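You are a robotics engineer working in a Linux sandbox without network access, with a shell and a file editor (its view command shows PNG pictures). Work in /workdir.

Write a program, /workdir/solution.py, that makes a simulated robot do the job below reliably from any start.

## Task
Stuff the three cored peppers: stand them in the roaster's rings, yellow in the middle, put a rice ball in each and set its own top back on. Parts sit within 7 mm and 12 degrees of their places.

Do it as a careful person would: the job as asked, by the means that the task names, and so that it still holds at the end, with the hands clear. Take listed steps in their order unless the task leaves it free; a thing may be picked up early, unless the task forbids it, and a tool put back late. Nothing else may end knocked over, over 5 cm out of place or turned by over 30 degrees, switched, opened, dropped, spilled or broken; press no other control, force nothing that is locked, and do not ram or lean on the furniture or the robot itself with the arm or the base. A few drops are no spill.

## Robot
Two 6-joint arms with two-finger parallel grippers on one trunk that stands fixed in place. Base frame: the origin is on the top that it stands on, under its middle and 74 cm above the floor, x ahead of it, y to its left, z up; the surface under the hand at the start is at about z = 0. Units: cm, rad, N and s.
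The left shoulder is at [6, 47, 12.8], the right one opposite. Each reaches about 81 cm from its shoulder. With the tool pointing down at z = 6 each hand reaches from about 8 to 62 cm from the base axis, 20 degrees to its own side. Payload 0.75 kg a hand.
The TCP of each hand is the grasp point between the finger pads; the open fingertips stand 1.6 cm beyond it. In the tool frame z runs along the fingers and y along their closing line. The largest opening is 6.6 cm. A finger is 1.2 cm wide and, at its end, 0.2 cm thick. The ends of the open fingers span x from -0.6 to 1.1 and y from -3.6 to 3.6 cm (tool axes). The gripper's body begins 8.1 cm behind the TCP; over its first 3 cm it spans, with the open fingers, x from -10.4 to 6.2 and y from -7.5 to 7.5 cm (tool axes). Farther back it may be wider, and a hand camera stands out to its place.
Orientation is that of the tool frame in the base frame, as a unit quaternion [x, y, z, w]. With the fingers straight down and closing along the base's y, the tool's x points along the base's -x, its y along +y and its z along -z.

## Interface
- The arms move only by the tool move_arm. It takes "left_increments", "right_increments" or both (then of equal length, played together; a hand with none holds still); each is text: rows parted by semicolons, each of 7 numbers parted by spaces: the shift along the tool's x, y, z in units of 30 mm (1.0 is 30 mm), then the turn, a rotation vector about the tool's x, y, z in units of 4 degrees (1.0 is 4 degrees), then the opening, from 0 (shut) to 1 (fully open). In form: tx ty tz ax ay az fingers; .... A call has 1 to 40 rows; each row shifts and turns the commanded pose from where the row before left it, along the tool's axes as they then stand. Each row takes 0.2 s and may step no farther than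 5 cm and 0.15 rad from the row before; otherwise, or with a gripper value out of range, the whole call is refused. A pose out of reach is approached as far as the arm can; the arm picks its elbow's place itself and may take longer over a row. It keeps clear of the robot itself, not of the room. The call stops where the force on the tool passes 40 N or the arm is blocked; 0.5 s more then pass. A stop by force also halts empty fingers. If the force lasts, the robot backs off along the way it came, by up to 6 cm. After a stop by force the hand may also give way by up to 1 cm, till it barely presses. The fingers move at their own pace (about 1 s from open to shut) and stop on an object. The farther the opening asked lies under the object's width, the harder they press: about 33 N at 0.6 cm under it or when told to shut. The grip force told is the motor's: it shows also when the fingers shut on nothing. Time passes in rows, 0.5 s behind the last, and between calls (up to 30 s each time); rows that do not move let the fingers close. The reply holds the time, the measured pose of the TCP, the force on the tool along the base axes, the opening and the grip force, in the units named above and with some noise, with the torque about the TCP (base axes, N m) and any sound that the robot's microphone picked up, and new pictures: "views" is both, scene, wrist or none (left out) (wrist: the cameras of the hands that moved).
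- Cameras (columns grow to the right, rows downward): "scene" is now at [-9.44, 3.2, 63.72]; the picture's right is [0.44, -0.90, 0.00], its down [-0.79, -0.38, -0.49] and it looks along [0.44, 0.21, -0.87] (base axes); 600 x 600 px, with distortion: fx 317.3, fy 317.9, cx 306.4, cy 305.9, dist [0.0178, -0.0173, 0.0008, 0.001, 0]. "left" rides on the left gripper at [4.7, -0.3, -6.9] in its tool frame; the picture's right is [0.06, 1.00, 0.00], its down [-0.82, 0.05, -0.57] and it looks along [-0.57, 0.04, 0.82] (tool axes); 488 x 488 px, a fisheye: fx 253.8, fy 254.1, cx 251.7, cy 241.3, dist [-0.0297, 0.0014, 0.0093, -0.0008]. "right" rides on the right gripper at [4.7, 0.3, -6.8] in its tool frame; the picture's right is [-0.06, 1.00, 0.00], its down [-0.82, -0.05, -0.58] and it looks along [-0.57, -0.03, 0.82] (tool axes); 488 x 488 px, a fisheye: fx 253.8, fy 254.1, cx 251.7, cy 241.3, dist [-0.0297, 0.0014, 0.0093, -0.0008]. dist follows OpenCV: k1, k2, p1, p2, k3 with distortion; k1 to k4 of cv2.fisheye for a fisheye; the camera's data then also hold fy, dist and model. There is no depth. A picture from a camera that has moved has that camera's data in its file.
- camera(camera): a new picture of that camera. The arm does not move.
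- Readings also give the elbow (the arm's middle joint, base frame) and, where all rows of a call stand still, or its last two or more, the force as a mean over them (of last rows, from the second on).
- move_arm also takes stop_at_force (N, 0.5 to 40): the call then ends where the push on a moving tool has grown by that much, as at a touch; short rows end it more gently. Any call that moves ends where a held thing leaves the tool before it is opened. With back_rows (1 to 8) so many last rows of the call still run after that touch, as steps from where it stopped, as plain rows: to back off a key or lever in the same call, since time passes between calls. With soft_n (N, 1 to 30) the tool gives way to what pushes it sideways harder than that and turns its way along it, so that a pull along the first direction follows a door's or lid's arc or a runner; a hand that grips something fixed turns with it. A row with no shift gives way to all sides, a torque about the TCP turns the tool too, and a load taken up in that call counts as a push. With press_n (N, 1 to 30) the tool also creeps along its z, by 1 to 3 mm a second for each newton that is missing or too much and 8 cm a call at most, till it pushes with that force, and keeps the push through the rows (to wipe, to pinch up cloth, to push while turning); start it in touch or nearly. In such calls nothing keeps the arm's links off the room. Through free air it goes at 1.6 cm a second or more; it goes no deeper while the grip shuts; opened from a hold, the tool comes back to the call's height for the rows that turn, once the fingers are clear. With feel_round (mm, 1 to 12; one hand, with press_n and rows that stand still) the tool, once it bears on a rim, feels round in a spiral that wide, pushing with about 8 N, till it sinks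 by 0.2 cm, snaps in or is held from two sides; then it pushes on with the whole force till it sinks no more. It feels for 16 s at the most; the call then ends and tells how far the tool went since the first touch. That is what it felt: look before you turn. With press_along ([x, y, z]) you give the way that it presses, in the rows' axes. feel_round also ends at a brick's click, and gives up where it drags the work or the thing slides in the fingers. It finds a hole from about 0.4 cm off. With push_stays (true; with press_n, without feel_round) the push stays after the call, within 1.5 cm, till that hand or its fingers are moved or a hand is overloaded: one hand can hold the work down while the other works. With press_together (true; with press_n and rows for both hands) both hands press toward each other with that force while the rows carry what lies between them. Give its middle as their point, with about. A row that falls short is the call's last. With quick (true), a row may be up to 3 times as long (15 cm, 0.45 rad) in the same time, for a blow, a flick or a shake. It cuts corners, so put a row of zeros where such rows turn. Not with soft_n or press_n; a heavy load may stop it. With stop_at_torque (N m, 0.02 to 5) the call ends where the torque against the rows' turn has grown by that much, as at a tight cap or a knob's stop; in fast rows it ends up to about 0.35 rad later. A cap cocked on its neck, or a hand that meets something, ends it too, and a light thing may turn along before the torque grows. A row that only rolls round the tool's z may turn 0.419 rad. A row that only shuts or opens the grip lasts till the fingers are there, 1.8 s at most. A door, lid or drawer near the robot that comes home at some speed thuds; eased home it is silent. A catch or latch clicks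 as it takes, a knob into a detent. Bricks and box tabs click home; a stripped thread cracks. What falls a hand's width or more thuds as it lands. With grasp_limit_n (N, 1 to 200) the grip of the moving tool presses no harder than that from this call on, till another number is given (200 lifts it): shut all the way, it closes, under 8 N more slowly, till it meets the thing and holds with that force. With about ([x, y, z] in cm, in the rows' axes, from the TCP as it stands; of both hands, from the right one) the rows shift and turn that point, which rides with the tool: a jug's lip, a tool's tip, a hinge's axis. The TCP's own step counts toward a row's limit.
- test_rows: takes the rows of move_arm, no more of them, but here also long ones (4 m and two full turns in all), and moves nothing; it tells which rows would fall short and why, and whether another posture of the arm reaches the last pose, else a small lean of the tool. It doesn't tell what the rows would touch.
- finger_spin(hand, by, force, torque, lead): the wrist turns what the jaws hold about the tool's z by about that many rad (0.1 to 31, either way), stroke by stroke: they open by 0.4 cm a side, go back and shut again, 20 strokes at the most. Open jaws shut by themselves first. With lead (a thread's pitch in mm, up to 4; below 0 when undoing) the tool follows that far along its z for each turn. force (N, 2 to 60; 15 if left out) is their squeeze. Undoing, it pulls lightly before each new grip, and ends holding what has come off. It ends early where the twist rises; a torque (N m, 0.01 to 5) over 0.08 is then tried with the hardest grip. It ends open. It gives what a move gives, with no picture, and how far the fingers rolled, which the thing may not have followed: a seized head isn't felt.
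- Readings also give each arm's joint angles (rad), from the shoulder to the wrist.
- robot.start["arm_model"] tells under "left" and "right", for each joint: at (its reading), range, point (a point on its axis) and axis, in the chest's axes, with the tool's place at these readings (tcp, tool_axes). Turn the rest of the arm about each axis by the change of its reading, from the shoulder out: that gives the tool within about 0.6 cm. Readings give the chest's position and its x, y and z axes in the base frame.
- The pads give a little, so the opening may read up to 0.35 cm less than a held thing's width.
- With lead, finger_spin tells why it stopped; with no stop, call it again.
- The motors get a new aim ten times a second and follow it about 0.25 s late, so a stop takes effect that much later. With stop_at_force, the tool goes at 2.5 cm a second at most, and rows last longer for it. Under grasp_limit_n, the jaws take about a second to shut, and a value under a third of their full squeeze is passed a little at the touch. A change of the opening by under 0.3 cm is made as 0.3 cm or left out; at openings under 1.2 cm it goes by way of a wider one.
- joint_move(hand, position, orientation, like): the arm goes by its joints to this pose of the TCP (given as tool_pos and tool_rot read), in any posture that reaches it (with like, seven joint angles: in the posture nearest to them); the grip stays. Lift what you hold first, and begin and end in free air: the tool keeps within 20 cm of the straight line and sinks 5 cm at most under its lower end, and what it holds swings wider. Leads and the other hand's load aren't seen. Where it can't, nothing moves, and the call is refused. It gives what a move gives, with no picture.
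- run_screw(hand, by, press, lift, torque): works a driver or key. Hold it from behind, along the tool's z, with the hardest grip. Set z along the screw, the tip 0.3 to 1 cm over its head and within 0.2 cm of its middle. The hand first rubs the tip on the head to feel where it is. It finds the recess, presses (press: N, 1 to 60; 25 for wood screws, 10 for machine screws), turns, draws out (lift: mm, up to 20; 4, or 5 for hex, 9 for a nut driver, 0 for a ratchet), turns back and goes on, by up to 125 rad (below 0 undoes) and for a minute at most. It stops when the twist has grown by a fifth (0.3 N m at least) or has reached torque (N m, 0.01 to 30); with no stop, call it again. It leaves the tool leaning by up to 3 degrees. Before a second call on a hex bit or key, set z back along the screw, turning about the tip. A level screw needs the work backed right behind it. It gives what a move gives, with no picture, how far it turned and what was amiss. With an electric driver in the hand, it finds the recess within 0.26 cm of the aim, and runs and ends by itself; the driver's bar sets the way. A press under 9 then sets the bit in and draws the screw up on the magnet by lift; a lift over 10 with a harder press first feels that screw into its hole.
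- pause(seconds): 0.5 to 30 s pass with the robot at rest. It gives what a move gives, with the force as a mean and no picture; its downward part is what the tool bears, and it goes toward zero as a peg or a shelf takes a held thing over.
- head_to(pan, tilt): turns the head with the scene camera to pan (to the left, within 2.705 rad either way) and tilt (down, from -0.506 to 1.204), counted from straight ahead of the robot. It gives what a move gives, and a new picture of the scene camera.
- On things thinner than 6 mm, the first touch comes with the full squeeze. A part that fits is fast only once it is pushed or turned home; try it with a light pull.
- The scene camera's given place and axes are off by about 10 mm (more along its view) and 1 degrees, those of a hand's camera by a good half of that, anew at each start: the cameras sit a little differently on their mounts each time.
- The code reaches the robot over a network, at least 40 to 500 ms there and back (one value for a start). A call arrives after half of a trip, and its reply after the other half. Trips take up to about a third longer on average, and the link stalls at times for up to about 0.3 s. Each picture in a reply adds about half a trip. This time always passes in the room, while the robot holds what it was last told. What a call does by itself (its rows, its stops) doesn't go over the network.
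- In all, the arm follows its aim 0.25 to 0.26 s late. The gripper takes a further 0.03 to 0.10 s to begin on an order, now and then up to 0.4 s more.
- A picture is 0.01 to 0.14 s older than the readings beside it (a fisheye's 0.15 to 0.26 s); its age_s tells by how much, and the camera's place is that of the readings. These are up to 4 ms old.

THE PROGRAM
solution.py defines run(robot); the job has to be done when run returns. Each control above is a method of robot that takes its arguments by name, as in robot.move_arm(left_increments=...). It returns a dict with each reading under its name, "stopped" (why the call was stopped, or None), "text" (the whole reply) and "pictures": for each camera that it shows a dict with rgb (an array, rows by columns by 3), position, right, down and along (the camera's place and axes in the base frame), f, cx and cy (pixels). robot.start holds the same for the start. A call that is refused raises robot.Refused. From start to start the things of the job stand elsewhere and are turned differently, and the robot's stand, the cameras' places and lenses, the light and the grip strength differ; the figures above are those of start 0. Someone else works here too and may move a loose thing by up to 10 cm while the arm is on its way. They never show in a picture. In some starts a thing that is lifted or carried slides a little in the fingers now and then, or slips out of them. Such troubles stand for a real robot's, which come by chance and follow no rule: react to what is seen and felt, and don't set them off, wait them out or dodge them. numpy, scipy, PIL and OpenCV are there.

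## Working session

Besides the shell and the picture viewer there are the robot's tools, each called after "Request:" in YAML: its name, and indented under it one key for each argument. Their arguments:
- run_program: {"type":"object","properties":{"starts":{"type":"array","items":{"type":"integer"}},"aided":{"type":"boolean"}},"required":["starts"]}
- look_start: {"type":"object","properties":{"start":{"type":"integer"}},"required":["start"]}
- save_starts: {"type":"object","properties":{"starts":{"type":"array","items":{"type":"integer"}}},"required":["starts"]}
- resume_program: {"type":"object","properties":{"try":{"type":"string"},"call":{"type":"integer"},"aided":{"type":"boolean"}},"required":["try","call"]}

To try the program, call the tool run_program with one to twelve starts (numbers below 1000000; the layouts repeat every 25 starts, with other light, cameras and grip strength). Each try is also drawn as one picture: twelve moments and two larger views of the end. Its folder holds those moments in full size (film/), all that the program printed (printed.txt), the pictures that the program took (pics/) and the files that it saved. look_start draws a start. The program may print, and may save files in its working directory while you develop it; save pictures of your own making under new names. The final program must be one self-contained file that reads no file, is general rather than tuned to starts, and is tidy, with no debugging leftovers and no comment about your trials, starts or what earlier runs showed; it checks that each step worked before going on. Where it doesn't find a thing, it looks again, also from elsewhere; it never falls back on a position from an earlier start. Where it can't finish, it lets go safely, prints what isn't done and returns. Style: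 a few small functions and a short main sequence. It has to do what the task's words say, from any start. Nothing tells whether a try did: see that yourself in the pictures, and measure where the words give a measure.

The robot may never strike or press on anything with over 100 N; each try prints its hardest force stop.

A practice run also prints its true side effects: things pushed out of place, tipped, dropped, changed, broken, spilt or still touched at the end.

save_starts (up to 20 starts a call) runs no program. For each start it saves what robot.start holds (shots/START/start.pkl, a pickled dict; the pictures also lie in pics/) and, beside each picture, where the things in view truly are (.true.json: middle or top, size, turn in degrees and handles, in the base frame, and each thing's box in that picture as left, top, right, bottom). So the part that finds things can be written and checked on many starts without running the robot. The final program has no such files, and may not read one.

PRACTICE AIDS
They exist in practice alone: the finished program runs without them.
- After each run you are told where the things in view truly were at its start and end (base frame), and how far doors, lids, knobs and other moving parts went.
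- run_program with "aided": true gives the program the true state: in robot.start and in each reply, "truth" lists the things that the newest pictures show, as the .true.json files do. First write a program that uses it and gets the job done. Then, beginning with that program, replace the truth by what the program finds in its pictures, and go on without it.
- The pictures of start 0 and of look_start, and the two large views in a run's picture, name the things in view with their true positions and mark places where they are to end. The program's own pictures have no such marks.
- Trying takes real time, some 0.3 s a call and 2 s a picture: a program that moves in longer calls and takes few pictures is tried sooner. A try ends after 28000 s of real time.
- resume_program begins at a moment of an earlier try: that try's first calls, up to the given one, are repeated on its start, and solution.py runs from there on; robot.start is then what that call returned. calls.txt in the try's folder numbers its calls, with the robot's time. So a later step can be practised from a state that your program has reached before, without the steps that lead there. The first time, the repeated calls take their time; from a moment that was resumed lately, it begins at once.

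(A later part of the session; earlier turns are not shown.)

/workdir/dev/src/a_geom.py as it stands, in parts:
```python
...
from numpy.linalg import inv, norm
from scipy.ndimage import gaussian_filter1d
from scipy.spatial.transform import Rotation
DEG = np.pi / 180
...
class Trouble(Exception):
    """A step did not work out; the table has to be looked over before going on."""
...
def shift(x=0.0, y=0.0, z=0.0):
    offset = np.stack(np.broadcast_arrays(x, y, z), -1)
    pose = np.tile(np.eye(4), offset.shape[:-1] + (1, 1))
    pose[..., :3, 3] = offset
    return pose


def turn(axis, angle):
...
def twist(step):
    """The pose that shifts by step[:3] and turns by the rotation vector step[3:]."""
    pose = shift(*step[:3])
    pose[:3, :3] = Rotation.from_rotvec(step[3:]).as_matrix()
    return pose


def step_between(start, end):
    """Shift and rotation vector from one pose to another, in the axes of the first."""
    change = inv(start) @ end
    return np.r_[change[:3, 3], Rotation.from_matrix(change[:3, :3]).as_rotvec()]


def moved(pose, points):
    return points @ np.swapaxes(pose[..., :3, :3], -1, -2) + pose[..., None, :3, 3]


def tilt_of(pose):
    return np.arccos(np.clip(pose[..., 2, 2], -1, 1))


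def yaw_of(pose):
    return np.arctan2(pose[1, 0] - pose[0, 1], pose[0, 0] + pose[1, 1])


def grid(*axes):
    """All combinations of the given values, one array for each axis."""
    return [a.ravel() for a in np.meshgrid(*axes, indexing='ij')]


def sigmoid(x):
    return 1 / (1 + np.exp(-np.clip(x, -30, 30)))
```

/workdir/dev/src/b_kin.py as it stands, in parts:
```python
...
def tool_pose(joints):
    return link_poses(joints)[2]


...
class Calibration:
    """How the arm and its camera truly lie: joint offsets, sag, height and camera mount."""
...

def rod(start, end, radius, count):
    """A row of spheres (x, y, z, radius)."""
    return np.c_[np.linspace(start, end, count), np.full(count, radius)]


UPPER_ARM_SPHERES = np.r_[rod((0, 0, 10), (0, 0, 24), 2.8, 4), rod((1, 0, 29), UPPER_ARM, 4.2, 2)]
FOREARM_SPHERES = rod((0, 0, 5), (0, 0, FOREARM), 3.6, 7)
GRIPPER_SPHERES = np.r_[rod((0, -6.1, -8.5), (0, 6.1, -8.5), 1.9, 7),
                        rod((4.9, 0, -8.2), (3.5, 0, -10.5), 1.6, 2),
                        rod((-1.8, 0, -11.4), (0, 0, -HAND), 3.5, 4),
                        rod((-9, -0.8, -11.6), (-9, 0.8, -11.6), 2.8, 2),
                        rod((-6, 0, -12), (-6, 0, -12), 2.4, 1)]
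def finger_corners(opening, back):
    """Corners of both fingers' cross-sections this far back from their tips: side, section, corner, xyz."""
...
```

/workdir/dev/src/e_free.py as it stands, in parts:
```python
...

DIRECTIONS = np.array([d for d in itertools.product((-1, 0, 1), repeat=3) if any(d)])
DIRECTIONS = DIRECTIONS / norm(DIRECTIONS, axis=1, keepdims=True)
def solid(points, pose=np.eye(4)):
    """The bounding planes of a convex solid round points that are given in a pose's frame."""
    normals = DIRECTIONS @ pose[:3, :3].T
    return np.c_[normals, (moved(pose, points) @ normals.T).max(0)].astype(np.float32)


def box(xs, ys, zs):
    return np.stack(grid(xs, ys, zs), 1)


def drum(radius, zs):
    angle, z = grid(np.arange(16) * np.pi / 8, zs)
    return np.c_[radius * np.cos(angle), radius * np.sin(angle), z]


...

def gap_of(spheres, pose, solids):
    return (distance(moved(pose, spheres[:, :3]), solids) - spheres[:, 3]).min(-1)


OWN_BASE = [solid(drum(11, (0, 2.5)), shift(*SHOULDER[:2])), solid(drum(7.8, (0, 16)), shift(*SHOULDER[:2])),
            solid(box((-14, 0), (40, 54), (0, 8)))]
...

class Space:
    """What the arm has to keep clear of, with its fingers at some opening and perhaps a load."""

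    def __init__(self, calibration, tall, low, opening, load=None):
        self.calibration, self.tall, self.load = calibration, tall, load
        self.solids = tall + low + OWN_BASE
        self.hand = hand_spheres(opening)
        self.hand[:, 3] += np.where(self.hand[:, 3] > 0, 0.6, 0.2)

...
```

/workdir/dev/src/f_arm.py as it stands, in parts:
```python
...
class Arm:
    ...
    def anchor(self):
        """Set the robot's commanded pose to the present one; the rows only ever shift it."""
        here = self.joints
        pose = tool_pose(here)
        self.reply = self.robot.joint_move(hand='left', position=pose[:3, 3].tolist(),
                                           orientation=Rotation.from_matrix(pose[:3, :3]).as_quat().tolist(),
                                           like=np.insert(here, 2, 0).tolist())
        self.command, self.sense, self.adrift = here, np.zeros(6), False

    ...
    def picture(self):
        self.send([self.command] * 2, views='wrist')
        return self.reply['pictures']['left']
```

View /workdir/dev/t.png

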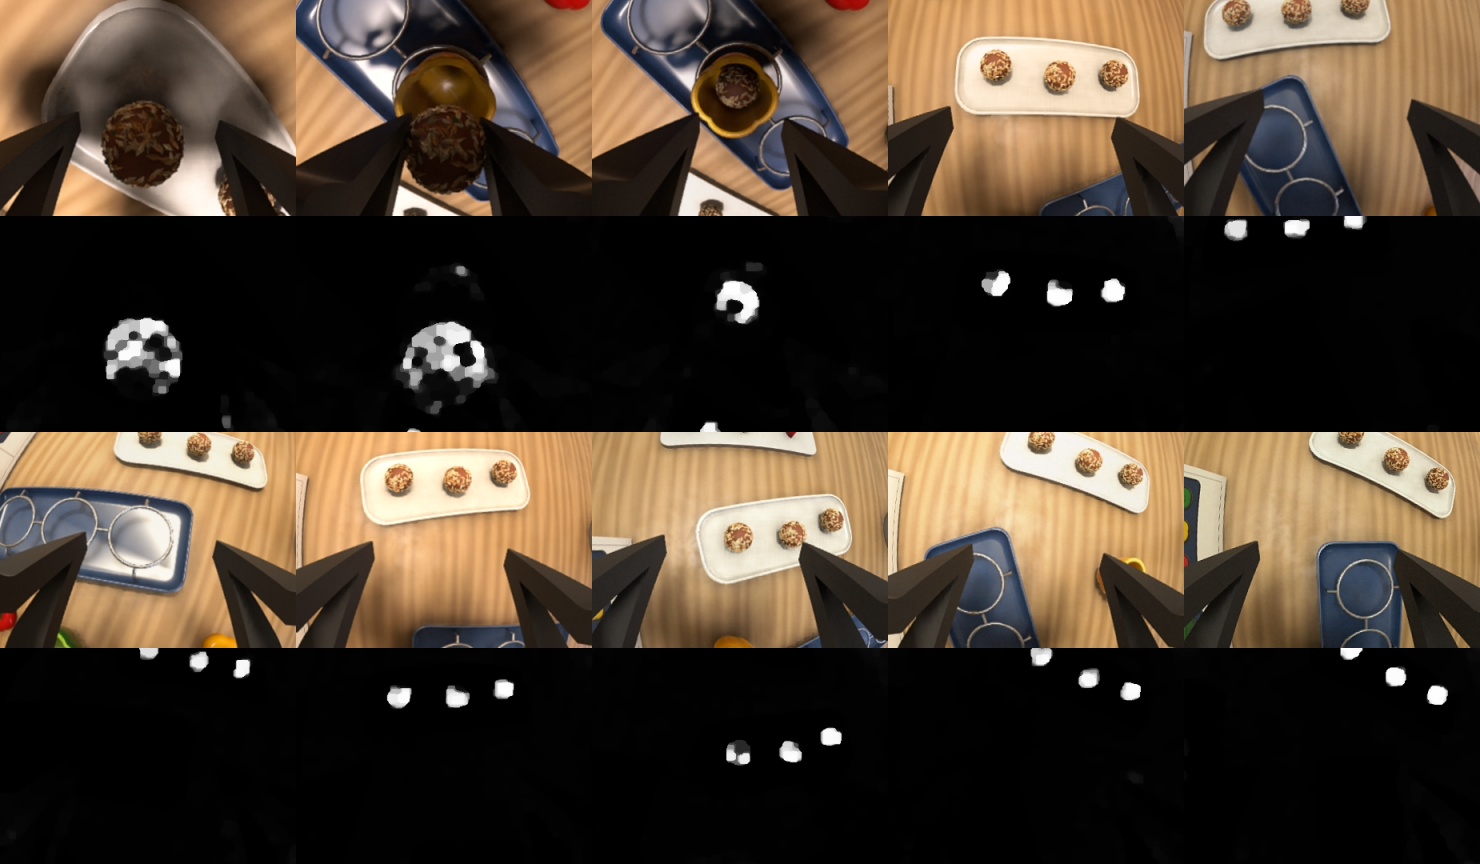

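```bash
cd /workdir/dev/src
python - <<'E'
s=open('e_free.py').read()
i=s.index('DIRECTIONS = np.array'); j=s.index('def gap_of')
open('a_geom.py','a').write('# ---------------------------------------------------------------- convex solids\n\n'+s[i:j]+'''def crosses(eye, points, planes, beyond=False):
    """Whether the sight lines to these points (or also beyond them) pass through a solid."""
    slope = (points - eye) @ planes[:, :3].T
    reach = (planes[:, 3] - planes[:, :3] @ eye) / np.where(abs(slope) < 1e-9, 1e-9, slope)
    enter = np.where(slope <= -1e-9, reach, 0).max(-1)
    leave = np.where(slope > -1e-9, reach, np.inf).min(-1)
    return (enter < leave) & (leave > 0) & (beyond | (enter < 1))


def rod(start, end, radius, count):
    """A row of spheres (x, y, z, radius)."""
    return np.c_[np.linspace(start, end, count), np.full(count, radius)]


''')
s=s[:i]+s[j:]
k=s.index('OWN_BASE = '); l=s.index('class Space')
own=s[k:l]; s=s[:k]+s[l:]
open('e_free.py','w').write(s)
b=open('b_kin.py').read(); i=b.index('def rod('); j=b.index('UPPER_ARM_SPHERES =')
b=b[:i]+own.rstrip()+'\n'+b[j:]
open('b_kin.py','w').write(b)
E
cat > c_things.py <<'E'
# ---------------------------------------------------------------- the things

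COLOURS = ('yellow', 'red', 'green')
PEPPER_HEIGHT, BALL_RADIUS, BALL_SEAT = 5.5, 1.68, 2.6
RING_SPACING, RING_RADIUS, RING_HEIGHT, PAN_FLOOR = 8.22, 3.37, 3.06, 0.4
PAN_HALF, PAN_CORNER, PAN_HEIGHT = np.array([13.71, 5.37]), 1.78, 2.02


def lobed(radii, heights, lobes=(), rows=22, columns=96):
    """Surface points of a body with this profile and a four-lobed section, notched on its x and y axes."""
    along = np.r_[0, np.cumsum(np.hypot(np.diff(radii), np.diff(heights)))]
    s, angle = grid(np.linspace(0, along[-1], rows), np.arange(columns) * 2 * np.pi / columns)
    r = np.interp(s, along, radii) * (1 + sum(c * np.cos(4 * (k + 1) * angle) for k, c in enumerate(lobes)))
    return np.c_[r * np.cos(angle), r * np.sin(angle), np.interp(s, along, heights)]


def pan_outline():
    angle = np.arange(4)[:, None] * np.pi / 2 + np.linspace(0, np.pi / 2, 8)
    corners = np.array([[1, 1], [-1, 1], [-1, -1], [1, -1]])[:, None] * (PAN_HALF - PAN_CORNER)
    loop = (corners + PAN_CORNER * np.stack([np.cos(angle), np.sin(angle)], -1)).reshape(-1, 2)
    loop = np.r_[loop, loop[:1]]
    along = np.r_[0, np.cumsum(norm(np.diff(loop, axis=0), axis=1))]
    s = np.linspace(0, along[-1], 96, endpoint=False)
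    return np.c_[np.interp(s, along, loop[:, 0]), np.interp(s, along, loop[:, 1]), np.full(96, PAN_HEIGHT)]


PEPPER_LOBES = (-0.05, -0.011, -0.003, -0.003)
ARC = np.linspace(0, np.pi, 19)
SURFACE = {
    'pepper': lobed([1.53, 1.8, 2.04, 2.26, 2.4, 2.52, 2.63, 2.7, 2.78, 2.83],
                    [0, 0.15, 0.4, 0.8, 1.4, 2.2, 3, 4, 4.8, PEPPER_HEIGHT], PEPPER_LOBES, 28),
    'top': lobed([2.7, 2.74, 2.67, 2.47, 2.14, 1.8], [0, 0.36, 0.79, 1.12, 1.32, 1.44],
                 (-0.057, -0.014, -0.006, -0.003), 12),
    'ball': lobed(BALL_RADIUS * np.sin(ARC), -1.76 * np.cos(ARC), rows=30, columns=64),
    'roaster': np.r_[pan_outline(), pan_outline() * [1, 1, 0]]}
STEM = drum(0.95, (1.4, 3.9))
INNER_RIM = lobed([2.83, 2.83], [PEPPER_HEIGHT] * 2, PEPPER_LOBES, 1, 48)
INNER_RIM[:, :2] *= 1 - 0.445 / norm(INNER_RIM[:, :2], axis=1, keepdims=True)
RINGS = [lobed([RING_RADIUS] * 2, [RING_HEIGHT] * 2, (), 1, 40) + [k * RING_SPACING, 0, 0] for k in (-1, 0, 1)]
MIDDLE = {'pepper': 3.0, 'top': 0.7, 'ball': 0.0, 'roaster': 1.5}


class Thing:
    """A pepper, top, rice ball or the roaster. The frame is at its foot, a ball's at its middle."""

    def __init__(self, kind, colour, pose):
        self.kind, self.colour, self.pose = kind, colour, pose
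        self.name = {'ball': 'rice ball', 'roaster': 'roaster'}.get(kind, f'{colour} {kind}')

    @property
    def middle(self):
        return (self.pose @ [0, 0, MIDDLE[self.kind], 1])[:3]

    @property
    def body(self):
        return solid(SURFACE[self.kind][::3], self.pose)

    @property
    def solids(self):
        extra = {'top': STEM, 'roaster': np.concatenate(RINGS) * 1.04}
        return [self.body] + ([solid(extra[self.kind], self.pose)] if self.kind in extra else [])


E
cat > d_see.py <<'E'
# ---------------------------------------------------------------- pictures

def project(picture, points):
    """Pixels of points that are given in the camera's own axes."""
    x, y, z = np.moveaxis(points, -1, 0)
    k = picture['dist']
    if picture['model'] == 'fisheye':
        r = np.hypot(x, y) + 1e-9
        angle = np.arctan2(r, z)
        a2 = np.minimum(angle * angle, 2)
        scale = angle * (1 + a2 * (k[0] + a2 * (k[1] + a2 * (k[2] + a2 * k[3])))) / r
        x, y = x * scale, y * scale
    else:
        x, y = x / np.maximum(z, 1e-3), y / np.maximum(z, 1e-3)
        r2 = np.minimum(x * x + y * y, 3)
        scale = 1 + r2 * (k[0] + r2 * (k[1] + r2 * k[4]))
        x, y = (x * scale + 2 * k[2] * x * y + k[3] * (r2 + 2 * x * x),
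                y * scale + 2 * k[3] * x * y + k[2] * (r2 + 2 * y * y))
    return np.stack([picture['f'] * x + picture['cx'], picture['fy'] * y + picture['cy']], -1)


def told_pose(picture):
    pose = shift(*picture['position'])
    pose[:3, :3] = Rotation.from_matrix(np.transpose([picture[a] for a in ('right', 'down', 'along')])).as_matrix()
    return pose


def sample(image, pixels):
    """The image's values at these pixels; zero outside it."""
    flat = np.clip(pixels.reshape(-1, 2), -9, 9999).astype(np.float32)
    padded = np.concatenate([flat, np.zeros((-len(flat) % 256, 2), np.float32)]).reshape(-1, 256, 2)
    values = cv2.remap(image, padded, None, cv2.INTER_LINEAR).reshape(-1, *image.shape[2:])
    return values[:len(flat)].reshape(pixels.shape[:-1] + image.shape[2:])


def table_colour(pictures):
    """The usual colour of the table top in one camera's pictures; colours are judged against it."""
    spots = box(np.arange(8, 46.0), np.arange(-5, 34.0), (0,))
    seen = np.concatenate([sample(p['rgb'].astype(np.float32), project(p, moved(inv(told_pose(p)), spots)))
                           for p in pictures])
    seen = seen[(seen[:, 1] > 35) & (seen.max(1) < 250)]
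    warmth = np.log((seen[:, 0] + 2) / (seen[:, 2] + 2))
    usual = np.median(warmth)
    for _ in range(3):
        usual = np.median(warmth[abs(warmth - usual) < 0.3])
    seen = seen[abs(warmth - usual) < 0.15]
    return np.median(seen / seen[:, 1:2], 0)


def graininess(brightness):
    """Fine contrast that shows in every direction, as that of rice grains does and that of wires does not."""
    lines = [np.ones((1, 9)), np.ones((9, 1)), np.eye(7), np.eye(7)[::-1]]
    return np.min([cv2.morphologyEx(brightness, cv2.MORPH_CLOSE, k) - cv2.morphologyEx(brightness, cv2.MORPH_OPEN, k)
                   for k in (np.ascontiguousarray(k, np.uint8) for k in lines)], 0)


class View:
    """A picture, where it was taken from, and how much each pixel looks like each kind of thing."""

    def __init__(self, picture, table, joints, width, calibration):
        self.picture, self.joints, self.width = picture, joints, width
        self.on_hand = picture['model'] == 'fisheye'
        self.told = told_pose(picture)
        self.nudge = np.zeros(6)
        rgb = cv2.GaussianBlur(picture['rgb'].astype(np.float32), (0, 0), 0.7) / table
        r, g, b = cv2.split(rgb)
        u, v = np.log((r + 2) / (g + 2)), np.log((b + 2) / (g + 2))
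        self.brightness, self.blueness = np.log(rgb.mean(2) + 12), v - u
        self.tones = cv2.merge([self.brightness, 1.5 * u, 1.5 * v])
        grains = sigmoid((graininess(self.brightness) - 0.07) / 0.015) * sigmoid((0.2 - v + u) / 0.05)
        disc = cv2.getStructuringElement(cv2.MORPH_ELLIPSE, (11, 11) if self.on_hand else (7, 7))
        grains = cv2.morphologyEx(cv2.medianBlur(grains * sigmoid((u + 0.2) / 0.04), 3), cv2.MORPH_CLOSE, disc)
        self.likeness = {
            'red': sigmoid((u - 0.5 + 0.1 * v) / 0.07),
            'yellow': sigmoid((-v - 0.55) / 0.07) * sigmoid((u + 0.17) / 0.04) * sigmoid((0.6 - u) / 0.05),
            'green': sigmoid((-u - 0.28 - 0.25 * np.maximum(v, -0.2)) / 0.04) * sigmoid((0.15 - v) / 0.06),
            'blue': sigmoid((v - u - 0.75) / 0.08) * sigmoid((v - 0.3) / 0.05),
            'rice': cv2.morphologyEx(grains, cv2.MORPH_OPEN, disc[1:-1, 1:-1])}
        self.shade = {'red': r - g, 'yellow': g - b, 'green': g - 0.8 * r - 0.2 * b, 'blue': b - r}
        self.place(calibration)

    def mounting(self, calibration):
        """The hand camera's pose in the tool frame."""
        return inv(tool_pose(self.joints)) @ self.told @ calibration.mount

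    def pose_by(self, calibration):
        pose = calibration.tool(self.joints) @ self.mounting(calibration) if self.on_hand else self.told
        return pose @ twist(self.nudge)

    def place(self, calibration):
        """Work out the camera's pose and which pixels the arm itself covers."""
        self.pose = self.pose_by(calibration)
        self.eye, self.inverse = self.pose[:3, 3], inv(self.pose)
        size = self.brightness.shape[0]
        self.free = np.zeros((size, size), np.float32)
        cv2.circle(self.free, (size // 2, size // 2), int(size * (0.53 if self.on_hand else 1)), 1, -1)
        upper, fore, tool = calibration.links(self.joints)
        links = [(upper, np.r_[UPPER_ARM_SPHERES, rod((0, 0, 0), (0, 0, 27), 3.5, 10)])]
        if not self.on_hand:
            links += [(fore, FOREARM_SPHERES), (tool, GRIPPER_SPHERES)]
        for pose, spheres in links:
            for sphere in spheres:
                self.cover(moved(pose, DIRECTIONS * (sphere[3] + 1) + sphere[:3]), 1)
        for finger in finger_corners(self.width, np.linspace(0, 8, 9)):
            for piece in zip(finger, finger[1:]):
                self.cover(moved(tool, np.concatenate(piece)), 7)
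        self.free[:4] = self.free[-4:] = self.free[:, :4] = self.free[:, -4:] = 0

    def cover(self, points, border):
        if (moved(self.inverse, points)[:, 2] > 0.2).all():
            hull = cv2.convexHull(np.clip(self.pixels(points), -3000, 3000).astype(np.int32))
            cv2.fillConvexPoly(self.free, hull, 0)
            cv2.polylines(self.free, [hull], True, 0, border)

    def pixels(self, points):
        return project(self.picture, moved(self.inverse, points))

    def sees(self, points, solids=()):
        seen = sample(self.free, self.pixels(points)) > 0.99
        for planes in [*OWN_BASE[:2], *solids]:
            seen[seen] = ~crosses(self.eye, points[seen], planes)
        return seen


# ---------------------------------------------------------------- fitting outlines

def outward(pixels, span):
    """Outward normals of a closed curve in a picture."""
    along = np.roll(pixels, -span, 0) - np.roll(pixels, span, 0)
    normals = np.c_[along[:, 1], -along[:, 0]] / (norm(along, axis=1, keepdims=True) + 1e-9)
    return normals * np.sign(np.sum(normals * (pixels - pixels.mean(0))))


def outlines(view, thing):
    """The curves that a thing shows from this view, as (cue, points in its own frame, normals in the picture)."""
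    def curve(cue, points, keep=slice(None), span=1):
        return cue, points[keep], outward(view.pixels(moved(thing.pose, points)), span)[keep]

    eye = (inv(thing.pose) @ view.pose)[:3, 3]
    surface = SURFACE[thing.kind]
    if thing.kind == 'roaster':
        rim = surface[:len(surface) // 2]
        far_side = (outward(rim[:, :2], 1) * (eye - rim)[:, :2]).sum(1) < 0.25 * eye[2]
        return [curve('blue', rim, far_side)] + [curve('wire', ring) for ring in RINGS]
    pixels = view.pixels(moved(thing.pose, surface))
    x, y = (pixels - (pixels.min(0) + pixels.max(0)) / 2).T
    sector = ((np.arctan2(y, x) / np.pi + 1) * (16 if thing.kind == 'ball' else 36)).astype(int)
    order = np.argsort(sector * 1e7 + x * x + y * y)
    curves = [curve(thing.colour, surface[order[np.diff(sector[order], append=-1) != 0]], span=2)]
    if thing.kind == 'pepper' and eye[2] - PEPPER_HEIGHT > 0.35 * norm(eye) and norm(eye) < 32:
        curves.append(curve('hollow', INNER_RIM))
    return curves


def edge_strength(view, cue, lines):
    """Along search lines that run outward: how much each spot looks like the edge, and a sharper measure."""
    def slope(image, sigma, order=1):
        return gaussian_filter1d(sample(image, lines), sigma, axis=1, order=order)

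    if cue == 'wire':
        strength = 70 * slope(view.blueness, 3, 2)
        return strength, strength
    if cue == 'hollow':
        return 14 * slope(view.brightness, 2), slope(view.brightness, 1.5)
    if cue == 'rice':
        contrast = 14 * norm(slope(view.tones, 2.5), axis=2)
        grains = slope(view.likeness['rice'], 5, 0)
        inside = np.max([np.roll(grains, k, 1) for k in (6, 14, 22)], 0)
        return np.minimum(contrast, 1.3) * (0.4 + 0.6 * inside) * (1 - np.roll(grains, -10, 1)), contrast
    return -7.5 * slope(view.likeness[cue], 3), -slope(view.shade[cue], 1.5)


class Match:
    """Where the outline of a thing is found in a view, looking up to reach cm from where it is expected."""

    def __init__(self, view, thing, others, reach):
        self.view, self.thing = view, thing
        self.points, self.normals, self.found, self.expected = np.zeros((0, 3)), np.zeros((0, 2)), np.zeros((0, 2)), 0
        offset = (view.inverse @ [*thing.middle, 1])[:3]
        if offset[2] < (0.1 if thing.kind == 'roaster' else 0.35) * norm(offset):
            return
        self.scale = view.picture['f'] / norm(offset)
        stride = max(0.5, 0.033 * self.scale)
        reach = max(int(reach * self.scale / stride), 4)
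        window = 4 + reach // 5
        steps = np.arange(-reach - window - 24, reach + window + 25)
        curves = []
        for cue, points, normals in outlines(view, thing):
            keep = self.unhidden(moved(thing.pose, points), cue, others)
            if keep.sum() >= 6:
                pixels = view.pixels(moved(thing.pose, points[keep]))
                lines = pixels[:, None] + stride * steps[:, None] * normals[keep, None]
                strength, sharp = edge_strength(view, cue, lines)
                strength = np.clip(strength, 0, 1) * (sample(view.free, lines) > 0.99)
                curves.append((points[keep], normals[keep], pixels, strength, sharp))
        if not curves:
            return
        points, normals, pixels, strength, sharp = map(np.concatenate, zip(*curves))
        rows = np.arange(len(points))
        shifts = np.stack(grid(*[np.linspace(-reach, reach, min(2 * reach + 1, 25))] * 2), 1)
        shifts = shifts[norm(shifts, axis=1) <= reach]
        along = np.rint(shifts @ normals.T).astype(int)
        agreement = gaussian_filter1d(strength, 1 + reach / 10, axis=1)[rows, along - steps[0]].sum(1)
        centre = along[np.argmax(agreement * (1 - 0.1 * (norm(shifts, axis=1) / reach) ** 2))]
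        peak = np.argmax(strength * np.maximum(1 - ((steps - centre[:, None]) / (window + 1)) ** 4, 0), 1)
        good = strength[rows, peak] > 0.42
        peak = np.argmax(np.where(abs(steps - steps[peak, None]) <= 3, sharp, -np.inf), 1).clip(1, len(steps) - 2)
        a, b, c = (sharp[rows, peak + k] for k in (-1, 0, 1))
        spot = stride * (steps[peak] + np.clip(0.5 * (a - c) / np.minimum(a - 2 * b + c, -1e-9), -1, 1))
        self.points, self.normals, self.expected = points[good], normals[good], len(points)
        self.found = (pixels + spot[:, None] * normals)[good]
        self.noise = 0.45 + self.scale * (0.06 if thing.kind == 'ball' else 0.012)

    def unhidden(self, points, cue, others):
        """Which points are in plain sight, and not in front of something of the same colour."""
        keep = self.view.sees(points)
        for other in others:
            for k, planes in enumerate(other.solids if other.kind != 'roaster' else [other.body]):
                alike = other.colour == cue and k == 0
                keep[keep] = ~crosses(self.view.eye, points[keep], planes, beyond=alike)
        if self.thing.kind == 'top':
            keep[keep] = ~crosses(self.view.eye, points[keep], self.thing.solids[1], beyond=True)
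        return keep

    def linearised(self):
        """Misses in units of their noise, and their slopes for a twist of the thing and of the camera."""
        relative = self.view.inverse @ self.thing.pose
        seen = moved(relative, self.points)
        nudged = seen + 1e-4 * np.eye(4, 3)[:, None]
        across = ((project(self.view.picture, nudged) - self.found) * self.normals).sum(-1) / self.noise
        gradient = (across[:3] - across[3]).T / 1e-4
        own = gradient @ relative[:3, :3]
        return across[3], np.c_[own, np.cross(self.points, own)], -np.c_[gradient, np.cross(seen, gradient)]

    def agreeing(self):
        return np.exp(-0.5 * (self.linearised()[0] / 2) ** 2).sum() if len(self.points) else 0.0


def matches(views, thing, things, reach):
    others = [t for t in things if t is not thing]
    return [m for m in (Match(view, thing, others, reach) for view in views) if m.expected]


def weights(misses, match, reach):
    """Outliers count less, the more so the narrower the search has become."""
    tolerance = max(1.5, 0.15 * reach * match.scale / match.noise)
    return 0.25 / tolerance / (1 + (misses / tolerance) ** 2)


def fit(thing, views, things, spread, reaches=(0.8, 0.4, 0.2, 0.15)):
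    """Fit a thing's pose, which is known to within spread; gives the share of its outline that then agrees."""
    prior, stiffness, found = thing.pose, 1 / np.square(spread), []
    for reach in reaches:
        found = matches(views, thing, things, reach)
        for _ in range(3):
            normal, pull = np.diag(stiffness), stiffness * step_between(thing.pose, prior)
            for match in found:
                misses, slopes, _ = match.linearised()
                weighted = slopes.T * weights(misses, match, reach)
                normal, pull = normal + weighted @ slopes, pull - weighted @ misses
            thing.pose = thing.pose @ twist(np.linalg.solve(normal, pull))
    return sum(m.agreeing() for m in found) / max(sum(m.expected for m in found), 16)


RESTING = np.array([3, 3, 0.01, 0.001, 0.001, 0.5])
ANYHOW = np.array([2, 2, 2, 0.5, 0.5, 0.5])
BALL_ANYWHERE = np.array([1, 1, 1, 0.001, 0.001, 0.001])


def spread_of(thing):
    return {'roaster': RESTING, 'ball': BALL_ANYWHERE}.get(thing.kind, ANYHOW)


def calibrate(calibration, views, things, reaches):
    """Adjust the calibration, the things and (slightly) each view, till all outlines agree."""
    size = len(calibration.values)
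    first_view = size + 6 * len(things)
    play = [[0.04] * 3 + [0.0025] * 3 if view.on_hand else [1.2] * 3 + [0.02] * 3 for view in views]
    stiffness = 1 / np.concatenate([Calibration.SPREAD, *map(spread_of, things), *play]) ** 2
    priors = [thing.pose for thing in things]
    for reach in reaches:
        found = [m for thing in things for m in matches(views, thing, things, reach)]
        probes = [Calibration(calibration.values + 1e-4 * e) for e in np.eye(size)]
        levers = [np.transpose([step_between(view.pose, view.pose_by(p)) for p in probes]) / 1e-4 for view in views]
        for _ in range(3):
            normal = np.diag(stiffness)
            pull = stiffness * np.concatenate([-calibration.values, *(step_between(t.pose, p) for t, p in zip(things, priors)),
                                               *(-view.nudge for view in views)])
            for match in found:
                misses, by_thing, by_camera = match.linearised()
                i, k = things.index(match.thing), views.index(match.view)
                slopes = np.c_[by_camera @ levers[k], by_thing, by_camera]
                columns = np.r_[:size, size + 6 * i:size + 6 * i + 6, first_view + 6 * k:first_view + 6 * k + 6]
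                weighted = slopes.T * weights(misses, match, reach)
                normal[np.ix_(columns, columns)] += weighted @ slopes
                pull[columns] -= weighted @ misses
            step = np.linalg.solve(normal, pull)
            calibration = Calibration(calibration.values + step[:size])
            for thing, change in zip(things, step[size:first_view].reshape(-1, 6)):
                thing.pose = thing.pose @ twist(change)
            for view, change in zip(views, step[first_view:].reshape(-1, 6)):
                view.nudge = view.nudge + change
                view.place(calibration)
    return calibration


# ---------------------------------------------------------------- searching the table

TABLE_X, TABLE_Y = np.arange(-4, 74, 0.8), np.arange(-22, 76, 0.8)


def votes(views, colours, heights, solids=()):
    """For each colour, how strongly the views agree that it fills each spot above the table."""
    spots = box(TABLE_X, TABLE_Y, heights).astype(np.float32)
    total, counts = np.full(len(spots), 0.6), {colour: np.zeros(len(spots)) for colour in colours}
    for view in views:
        pixels = view.pixels(spots)
        weight = view.sees(spots, solids) * np.minimum((30 / norm(spots - view.eye, axis=1)) ** 2, 1)
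        total += weight
        for colour in colours:
            counts[colour] += weight * sample(view.likeness[colour], pixels)
    return {colour: (count / total).reshape(len(TABLE_X), len(TABLE_Y), -1) for colour, count in counts.items()}


def sight_roaster(views):
    """The roaster as the biggest blue patch on the table."""
    blue = votes(views, ['blue'], [1.0])['blue'][..., 0]
    _, labels, stats, _ = cv2.connectedComponentsWithStats((blue > 0.4 * blue.max()).astype(np.uint8))
    if len(stats) < 2 or stats[1:, 4].max() < 120:
        raise Trouble('the roaster is not in sight')
    i, j = np.nonzero(labels == 1 + np.argmax(stats[1:, 4]))
    (x, y), (length, width), angle = cv2.minAreaRect(np.c_[TABLE_X[i], TABLE_Y[j]].astype(np.float32))
    return Thing('roaster', 'blue', shift(x, y) @ turn(Z, angle * DEG + (np.pi / 2 if width > length else 0)))


E
cat > /workdir/dev/lib.py <<'E'
import pickle,glob,time,sys
for f in sorted(glob.glob('/workdir/dev/src/[a-z]_*.py')): exec(compile(open(f).read(),f,'exec'))
np.set_printoptions(precision=2,suppress=True,linewidth=200)
SURVEYS=sorted(glob.glob('/workdir/runs/00[89]_start*'),key=lambda s:int(s.split('start')[1]))
def jo(r): return np.delete(r['left_joint angles'],2)
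def load(d):
    L=pickle.load(open(d+'/log.pkl','rb')); H=[l[1] for l in L if l[0]=='hand']; S=L[-1][1]; c=Calibration()
    tb=table_colour([h['pictures']['left'] for h in H]); V=[View(h['pictures']['left'],tb,jo(h),h['left_grip_width'],c) for h in H]
    p=S['pictures']['scene']; V.append(View(p,table_colour([p]),jo(H[-1]),6.6,c))
    T={}
    for l in L:
        for t in l[1].get('truth',[]): T[t['name'],tuple(t['centre'])]=t
    return V,list(T.values())
def truething(t):
    n=t['name']; P=shift(*t['centre'][:2],t['foot_top_z'][0])@turn(Z,t['yaw']*DEG)
    if n=='pepper roaster': return Thing('roaster','blue',P)
    if n.startswith('cored'): return Thing('pepper',n.split()[1],P)
    if n.endswith('pepper top'): return Thing('top',n.split()[0],P)
    if n=='rice ball': return Thing('ball','rice',shift(*t['centre']))
def draw(v,things,k=1.5,reach=.15):
    im=v.picture['rgb'][...,::-1].astype(np.float32)*1.3; im[...,0]+=50*(v.free<.5); im=cv2.resize(im.clip(0,255).astype(np.uint8),None,fx=k,fy=k,interpolation=cv2.INTER_CUBIC)
    for t in things:
        if (v.inverse@t.pose)[2,3]>1:
          for _,p,_ in outlines(v,t):
            for q in v.pixels(moved(t.pose,p)): cv2.circle(im,tuple(((q+.5)*k).clip(-99,9999).astype(int)),1,(255,255,255),-1)
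        for m in matches([v],t,things,reach):
            for q in m.found: cv2.circle(im,tuple(((q+.5)*k).astype(int)),1,(255,0,255),-1)
    return im
def gauge(A,B):
    a,b=A[:,:2]-A[:,:2].mean(0),B[:,:2]-B[:,:2].mean(0); th=np.arctan2((a[:,0]*b[:,1]-a[:,1]*b[:,0]).sum(),(a*b).sum())
    return shift(*B[:,:2].mean(0))@turn(Z,th)@shift(*-A[:,:2].mean(0))
E
cd ..; cat > t1.py <<'E'
from lib import *
for d in SURVEYS:
    t0=time.time(); V,T=load(d); r=sight_roaster(V); tr=[truething(t) for t in T if t['name']=='pepper roaster'][0]; e0=step_between(tr.pose,r.pose); t1=time.time()
    c=calibrate(Calibration(),V,[r],(4,3,2,1,.5,.25)); 
    M=matches(V,r,[r],.15)
    print(d[-7:],e0[[0,1,5]],step_between(tr.pose,r.pose)[[0,1,5]],' '.join(f'{m.agreeing()/m.expected:.1f}' for m in M),f'{t1-t0:.1f} {time.time()-t1:.1f}s',c.values[:6]/DEG,c.values[10:14])
cv2.imwrite('t.png',np.hstack([draw(V[i],[r],1.2) for i in (0,7,10)]))
E
python t1.py
```

```text
_start1 [-0.89  0.02  0.09] [ 0.22 -0.21  0.02] 0.7 0.6 0.5 0.3 0.6 0.8 0.9 0.9 0.8 0.9 0.9 0.9 0.3 0.9s [-1.77 -0.    0.18  2.55  1.83 -3.99] [ 0.25  0.58 -0.17 -0.83]
_start3 [0.49 0.02 3.14] [ 0.08 -0.08 -3.14] 0.9 0.6 0.5 0.7 1.0 0.8 0.9 0.8 0.7 0.8 0.9 0.9 0.4 0.9s [-0.23 -0.18  0.58  0.62 -0.07 -5.24] [ 0.    0.09 -0.29  1.63]
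_start5 [ 0.44 -0.83 -3.1 ] [-0.22 -0.46 -3.14] 0.8 0.9 0.9 0.7 0.6 0.9 0.8 0.9 0.7 0.6 0.9 0.9 0.3 0.9s [ 1.22  0.04  0.82 -2.54  0.03  0.83] [-0.02 -0.2   0.63  0.69]
_start6 [0.69 0.62 3.09] [-0.18 -0.13  3.14] 0.6 0.5 0.1 0.5 0.7 0.7 0.9 0.9 0.9 0.8 0.8 0.9 0.3 0.9s [ 0.6   0.35  0.44 -2.27 -0.77  3.25] [ 0.21 -0.06  0.42 -0.54]
start12 [ 0.14  0.18 -3.13] [ 0.03 -0.12  3.14] 0.7 0.9 0.8 0.7 0.9 0.9 0.9 0.8 0.9 0.9 0.9 0.9 0.3 0.9s [ 0.32  0.19 -0.13 -0.07 -0.25 -2.15] [ 0.2  -0.22  0.29 -0.6 ]
start14 [-0.22 -0.08 -3.14] [ 0.2   0.42 -3.12] 0.9 0.4 0.4 0.4 0.6 0.8 0.9 0.8 0.6 0.7 0.9 0.8 0.3 0.9s [-1.18 -0.03  0.37  0.05  0.83  2.11] [ 0.07  0.18 -0.16 -0.29]
start16 [ 0.88  0.38 -0.  ] [ 0.1  -0.31  0.01] 0.7 0.6 0.6 0.9 0.9 1.0 0.6 0.7 0.9 0.7 0.3 0.9s [-0.52  0.28 -0.74  1.62  0.23 -1.01] [0.09 0.22 0.03 0.07]
start17 [ 0.18 -1.17  3.11] [-0.13  0.06 -3.13] 0.6 0.9 0.8 0.8 0.9 0.9 0.8 0.7 0.7 0.9 0.8 0.3 0.9s [ 0.41 -0.19  0.25 -1.25 -0.35  3.05] [-0.05 -0.07 -0.23 -0.55]
start19 [ 2.09 -1.83 -3.13] [ 0.1  -0.36 -3.13] 0.4 0.1 0.1 0.9 0.7 0.8 0.8 0.8 0.9 0.9 0.3 0.9s [ 2.36  1.86 -0.21 -6.29 -0.2  -1.31] [ 0.77 -0.21  0.57 -0.41]
start20 [ 0.35  0.1  -3.11] [-0.02  0.18  3.14] 0.9 0.8 0.9 0.7 1.0 0.9 0.9 0.9 0.9 0.8 0.9 0.9 0.3 0.9s [ 0.51  0.41  0.41 -1.47 -0.59 -1.57] [0.13 0.09 0.68 0.01]
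start24 [-0.9   0.12  3.12] [-0.12  0.41  3.14] 0.9 0.9 0.8 0.5 1.0 0.8 0.9 0.9 0.9 0.8 0.9 0.8 0.3 0.9s [ 0.16 -0.06  0.19 -0.5  -1.28 -0.32] [-0.09  0.15 -0.02 -0.01]
```

View /workdir/dev/t.png

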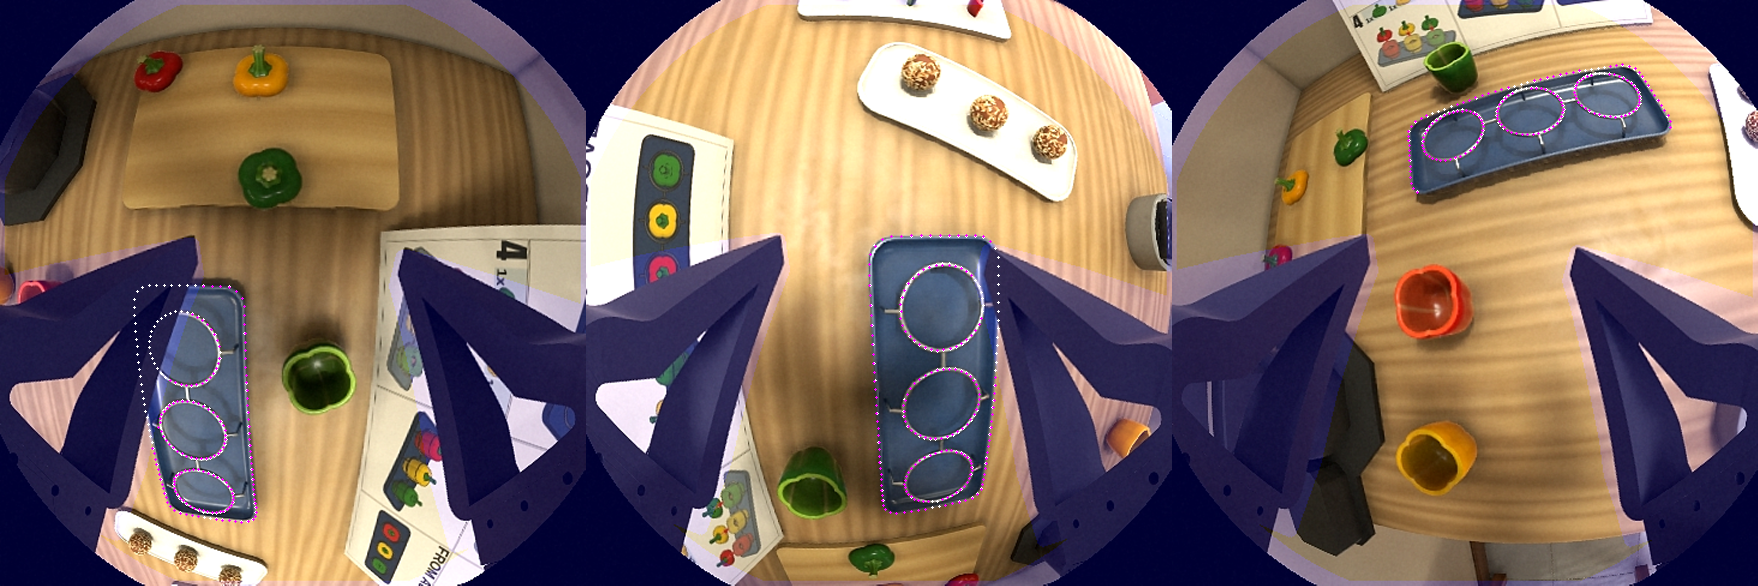

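```bash
cd /workdir/dev/src
sed -i 's/from scipy.ndimage import gaussian_filter1d/from scipy.ndimage import gaussian_filter, gaussian_filter1d/' a_geom.py
sed -i 's|/ max(sum(m.expected for m in found), 16)|/ (sum(m.expected for m in found) + 6)|' d_see.py
cat >> d_see.py <<'E'
SEARCH_HEIGHTS = np.arange(-0.4, 9, 0.8)
GOOD_FIT = 0.55


def peaks(vote, count):
    """The middles of the strongest clumps of votes."""
    vote = gaussian_filter(vote ** 2, (1.6, 1.6, 1.0), mode='constant')
    spots = []
    while len(spots) < count and vote.max() > 0.05:
        i, j, k = np.unravel_index(np.argmax(vote), vote.shape)
        spots.append(np.array([TABLE_X[i], TABLE_Y[j], SEARCH_HEIGHTS[k]]))
        vote[np.hypot(TABLE_X[:, None] - TABLE_X[i], TABLE_Y - TABLE_Y[j]) < 3.2] = 0
    return spots


def attitudes(kind):
    """The ways a thing may stand or lie, the usual ones first."""
    around = turn(Z, np.arange(8) * 45 * DEG)
    odd = {'pepper': [*around @ turn(Y, 81 * DEG), *around[::2] @ turn(Y, 40 * DEG), *around[:2] @ DOWN],
           'top': [*around @ turn(Y, 135 * DEG)]}
    return [around[:2], odd[kind]] if kind in odd else [around[:1]]


def best_views(views, spot, solids, count=5):
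    rim = spot + 2 * DIRECTIONS
    worth = [view.sees(rim, solids).mean() ** 2 / norm(view.eye - spot) for view in views]
    return [views[k] for k in np.argsort(worth)[::-1][:count] if worth[k] > 0.004]


def search(kind, colour, spots, views, things, solids):
    """The thing that fits best at any of these spots, or None."""
    best, best_share = None, GOOD_FIT
    for group in attitudes(kind):
        for spot in spots:
            if any(norm(t.middle - spot) < 2.5 for t in things if t.colour == colour):
                continue
            near = best_views(views, spot, solids)
            tries = [Thing(kind, colour, shift(*spot) @ a @ shift(z=-MIDDLE[kind])) for a in group]
            shares = [fit(t, near, things, spread_of(t), (1.5, 0.8)) for t in tries]
            for k in np.argsort(shares)[::-1][:3]:
                share = fit(tries[k], near, things, spread_of(tries[k]), (0.8, 0.5, 0.3, 0.2, 0.15))
                if share > best_share and len(near) > 1 and -0.4 < moved(tries[k].pose, SURFACE[kind])[:, 2].min() < 7:
                    best, best_share = tries[k], share
            if best_share > 0.8:
                return best
    return best


def search_all(views, things, solids, balls_wanted):
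    """These things together with whatever else of the job shows in the views."""
    things = list(things)
    vote = votes(views, [*COLOURS, 'rice'], SEARCH_HEIGHTS, solids)
    for kind, colour in [*itertools.product(('pepper', 'top'), COLOURS), *[('ball', 'rice')] * balls_wanted]:
        have = sum(t.kind == kind and t.colour == colour for t in things)
        if have < (balls_wanted if kind == 'ball' else 1):
            thing = search(kind, colour, peaks(vote[colour], 5), views, things, solids)
            things += [thing] if thing else []
    return things


LEAFLET_HALF, LEAFLET_SLANT, LEAFLET_LEAN = 21.0, 28.2, 20 * DEG


def step_across(views, inner, outer):
    """How much warmer in colour than the inner points the outer ones are, over all views."""
    total = count = 0
    for view in views:
        pixels = view.pixels(np.stack([inner, outer]))
        seen = sample(view.free, pixels).min(0) > 0.99
        inside, outside = sample(view.blueness, pixels).clip(0, 0.7)
        total, count = total + (seen * (inside - outside).clip(-0.25, 0.25)).sum(-1), count + seen.sum(-1)
    return total / (count + 10)


def find_wall(views, axis, places, stretch):
    """Where along an axis the table ends."""
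    def edge(offset):
        return np.stack([box(*[[place + offset], stretch][::1 if axis == X else -1], (0,)) for place in places])

    return places[np.argmax(gaussian_filter1d(step_across(views, edge(0.7), edge(-0.7)), 1.5))]


def find_leaflet(views):
    """The pose of the standing leaflet's face, at the middle of its lower edge."""
    def border(inset):
        half = LEAFLET_HALF - inset
        return np.r_[box((0,), np.linspace(-19, 19, 14), (inset,)), box((0,), (-half, half), np.linspace(1, 26, 8)),
                     box((0,), np.linspace(-19, 19, 6), (LEAFLET_SLANT - inset,))]

    best = np.array([52.0, 16.0, 0.0])
    for step, counts in ((1.5, (8, 14, 4)), (0.5, (3, 3, 3))):
        tries = best + box(*[np.arange(-n, n + 1) for n in counts]) * step * [1, 1, 3 * DEG]
        poses = shift(tries[:, 0], tries[:, 1]) @ turn(Z, tries[:, 2]) @ turn(Y, LEAFLET_LEAN)
        k = np.argmax(step_across(views, moved(poses, border(step)), moved(poses, border(-step))))
        best = tries[k]
    return poses[k]


def find_room(views):
    """The walls and the leaflet, as solids."""
    left = find_wall(views, Y, np.arange(52, 85, 0.2), np.arange(14, 66.0))
    back = find_wall(views, X, np.arange(60, 85, 0.2), np.arange(left - 24, left - 1))
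    face = find_leaflet(views)
    tent = moved(turn(Y, -LEAFLET_LEAN), box((0, 19.3), (-LEAFLET_HALF, LEAFLET_HALF), (0,)))
    tent = np.r_[tent, box((0,), (-LEAFLET_HALF, LEAFLET_HALF), (LEAFLET_SLANT,))]
    return [solid(box((-99, 99), (left, 99), (-9, 99))), solid(box((back, 99), (-99, 99), (-9, 99))),
            solid(tent, face)]


E
cd ..; cat > t2.py <<'E'
from lib import *
out={}
for d in SURVEYS:
    t0=time.time(); V,T=load(d); r=sight_roaster(V); r0=(find_wall(V[-1:],Y,np.arange(52,85,.2),np.arange(14,66.)),find_leaflet(V[-1:])[:2,3])
    c=calibrate(Calibration(),V,[r],(4,3,2,1,.5,.25)); room=find_room(V); t1=time.time()
    S=search_all(V,[r],room[2:],3); t2=time.time(); c=calibrate(c,V,S,(.6,.3,.2,.15)); out[d]=(c.values,[(t.kind,t.colour,t.pose) for t in S],[v.nudge for v in V])
    TT=[(truething(t),t) for t in T if truething(t)]; P=[]
    for s in S:
        k=[x for x in TT if x[0].name==s.name]; P.append((s,*min(k,key=lambda x:norm(x[0].middle-s.middle))))
    U=[p for p in P if not p[2]['tilt']]; G=gauge(np.array([p[0].pose[:3,3] for p in U]),np.array([p[1].pose[:3,3] for p in U]))
    L=G@find_leaflet(V); left=find_wall(V,Y,np.arange(52,85,.2),np.arange(14,66.)); back=find_wall(V,X,np.arange(60,85,.2),np.arange(left-24,left-1))
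    print(d[-7:],len(S),f'{t1-t0:.1f} {t2-t1:.1f} {time.time()-t2:.1f}s gauge {yaw_of(G)/DEG:.1f} wall {left:.1f} {(G@[38,left,0,1])[1]:.1f} {(G@[back,left-12,0,1])[0]:.1f} scene {r0[0]:.1f}',r0[1],'leaf',L[:2,3],round(np.arctan2(-L[0,1],L[1,1])/DEG),[t['centre'][:2] for t in T if t['name']=='leaflet' and t['centre'][1]>-10])
    o=''
    for s,t,tr in P:
        M=matches(V,s,S,.15); sh=sum(m.agreeing() for m in M)/sum(m.expected for m in M); e=((G@s.pose)[:3,3]-t.pose[:3,3])*10; y=(yaw_of(G@s.pose)/DEG-tr['yaw']+45)%90-45
        o+=f' {s.colour[0]}{s.kind[0]}{sh*10:.0f}'+(f"[T{tr['tilt']}>{tilt_of(s.pose)/DEG:.0f}]" if tr['tilt'] else f'({e[0]:.0f},{e[1]:.0f},{e[2]:.0f}'+(f' {y:.0f} {tilt_of(s.pose)/DEG:.0f})' if s.kind!='ball' else ')'))
    print('    ',o)
pickle.dump(out,open('cal.pkl','wb'))
E
python t2.py
```

```text
_start1 10 1.4 9.5 1.6s gauge -0.9 wall 60.4 60.0 70.0 scene 62.6 [55.  9.] leaf [46.49  8.46] -1 [[55.9, 8.4]]
      br7(-0,-1,-0 0 0) yp9[T81>82] rp8(-0,1,2 -1 1) gp8(-1,1,1 0 2) yt10(1,-0,1 -0 1) rt8(1,0,1 -0 1) gt9[T15>19] rb7(-0,-1,-5) rb8(1,-1,-5) rb6(-0,-1,-6)
_start3 10 1.5 5.2 1.6s gauge -0.2 wall 65.0 64.9 75.0 scene 64.8 [61.5 16. ] leaf [53.57 17.87] 0 [[62.9, 17.8]]
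      br8(-0,-0,0 0 0) yp9(0,1,0 -1 1) rp9(1,1,0 1 1) gp7(-1,-0,-0 0 1) yt9[T15>15] rt9[T13>14] gt8[T20>172] rb8(-0,-0,-3) rb8(-0,-0,-3) rb8(-0,-0,-4)
_start5 10 1.4 3.5 1.7s gauge -4.7 wall 59.8 59.6 78.9 scene 58.6 [56.5 14.5] leaf [55.28 12.68] -5 [[63.2, 13.9]]
      br8(15,-1,-0 -4 0) yp9(20,16,-0 -5 1) rp9(37,-8,-1 -5 0) gp7(41,-3,-1 -4 1) yt10(30,20,-1 -5 1) rt10(42,7,-1 -4 2) gt8(-177,-26,66 27 176) rb8(-4,5,-1) rb8(-2,-1,-2) rb7(-2,-7,-5)
_start6 10 1.4 8.7 1.6s gauge 0.1 wall 59.6 59.6 74.7 scene 59.8 [53.5  9. ] leaf [50.94  9.05] 0 [[60.6, 8.8]]
      br7(1,-0,-0 -0 0) yp8(-0,2,-2 -1 1) rp8[T81>81] gp6(-0,-0,-1 0 1) yt8(-0,-1,0 -0 1) rt10(0,-0,-1 -1 1) gt9[T11>16] rb9(1,-0,1) rb7(-2,1,-8) rb7(1,0,-0)
start12 10 1.3 4.8 1.6s gauge 0.1 wall 74.6 74.7 75.2 scene 60.6 [54.  30.5] leaf [53.5  31.08] 2 [[62.9, 31.5]]
      br8(0,-0,-0 0 0) yp8(-0,0,0 0 1) rp9(0,1,1 0 2) gp8(1,2,2 1 3) yt8(-0,0,0 0 1) rt8(-0,-0,-0 1 3) gt9(0,-1,0 0 6) rb7(-1,-1,-4) rb8(-0,-0,-3) rb8(-0,-1,-3)
start14 10 1.4 6.8 1.7s gauge -1.0 wall 65.4 64.9 74.8 scene 63.2 [59.  14.5] leaf [53.22 14.22] 0 [[62.5, 14.1]]
      br7(0,-0,-0 0 0) yp9(0,0,-1 1 0) rp9[T82>82] gp8(0,1,-0 -0 1) yt10(-0,0,-0 0 1) rt9[T14>14] gt9(-0,0,-1 -0 7) rb8(-0,-0,-2) rb8(1,-1,-3) rb7(-1,-1,-2)
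start16 10 1.3 3.8 1.6s gauge 0.1 wall 69.6 69.8 70.1 scene 80.0 [55.  22.5] leaf [47.9  22.24] -1 [[57.4, 22.0]]
      br7(-0,-0,-0 0 0) yp9(0,0,-0 0 1) rp9(1,0,1 0 1) gp8(-2,3,-1 -4 5) yt9(-0,-0,1 -1 1) rt9[T12>12] gt9(1,-1,2 1 6) rb7(0,-1,-4) rb8(-0,-1,-3) rb8(0,-1,-3)
start17 10 1.4 5.9 1.7s gauge -3.3 wall 59.8 58.5 78.0 scene 59.6 [59.5 13.5] leaf [54.85 11.85] -3 [[63.2, 13.9]]
      br8(11,-13,0 -3 0) yp6(7,-6,-3 -2 2) rp9(25,-29,1 -3 1) gp7(33,-7,-0 -4 2) yt10(21,-2,-1 -3 1) rt9[T17>17] gt3(-86,82,38 11 11) rb8(-3,-8,-4) rb8(-4,-12,-5) rb7(-4,-4,-4)
start19 5 1.4 16.5 1.1s gauge 0.1 wall 64.6 64.2 73.7 scene 58.6 [59.5 18. ] leaf [53.67 18.62] 0 [[63.2, 18.9]]
      br7(0,-0,-0 0 0) yt7(-0,-1,-4 0 6) rb7(-0,-0,-3) rb7(0,1,-2) rb7(0,1,-5)
start20 10 1.5 3.7 1.8s gauge -8.6 wall 59.6 53.0 80.9 scene 58.2 [59.5 16. ] leaf [55.62 10.5 ] -10 [[62.9, 18.6]]
      br9(22,-59,-0 -9 0) yp9(39,-43,0 -8 0) rp9(26,-34,0 -9 1) gp8[T23>24] yt9[T12>13] rt10(70,-81,-1 -9 2) gt3(-112,382,36 10 93) rb8(-14,-55,-3) rb8(-11,-45,-2) rb7(-20,-65,-4)
start24 10 1.5 7.3 1.7s gauge 0.0 wall 60.0 59.9 69.7 scene 60.4 [54.5 13.5] leaf [48.53 14.39] 0 [[58.2, 13.9]]Traceback (most recent call last):
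  File "/workdir/dev/t2.py", line 15, in <module>
    M=matches(V,s,S,.15); sh=sum(m.agreeing() for m in M)/sum(m.expected for m in M); e=((G@s.pose)[:3,3]-t.pose[:3,3])*10; y=(yaw_of(G@s.pose)/DEG-tr['yaw']+45)%90-45
                             ~~~~~~~~~~~~~~~~~~~~~~~~~~~~^~~~~~~~~~~~~~~~~~~~~~~~~~~
ZeroDivisionError: division by zero
```

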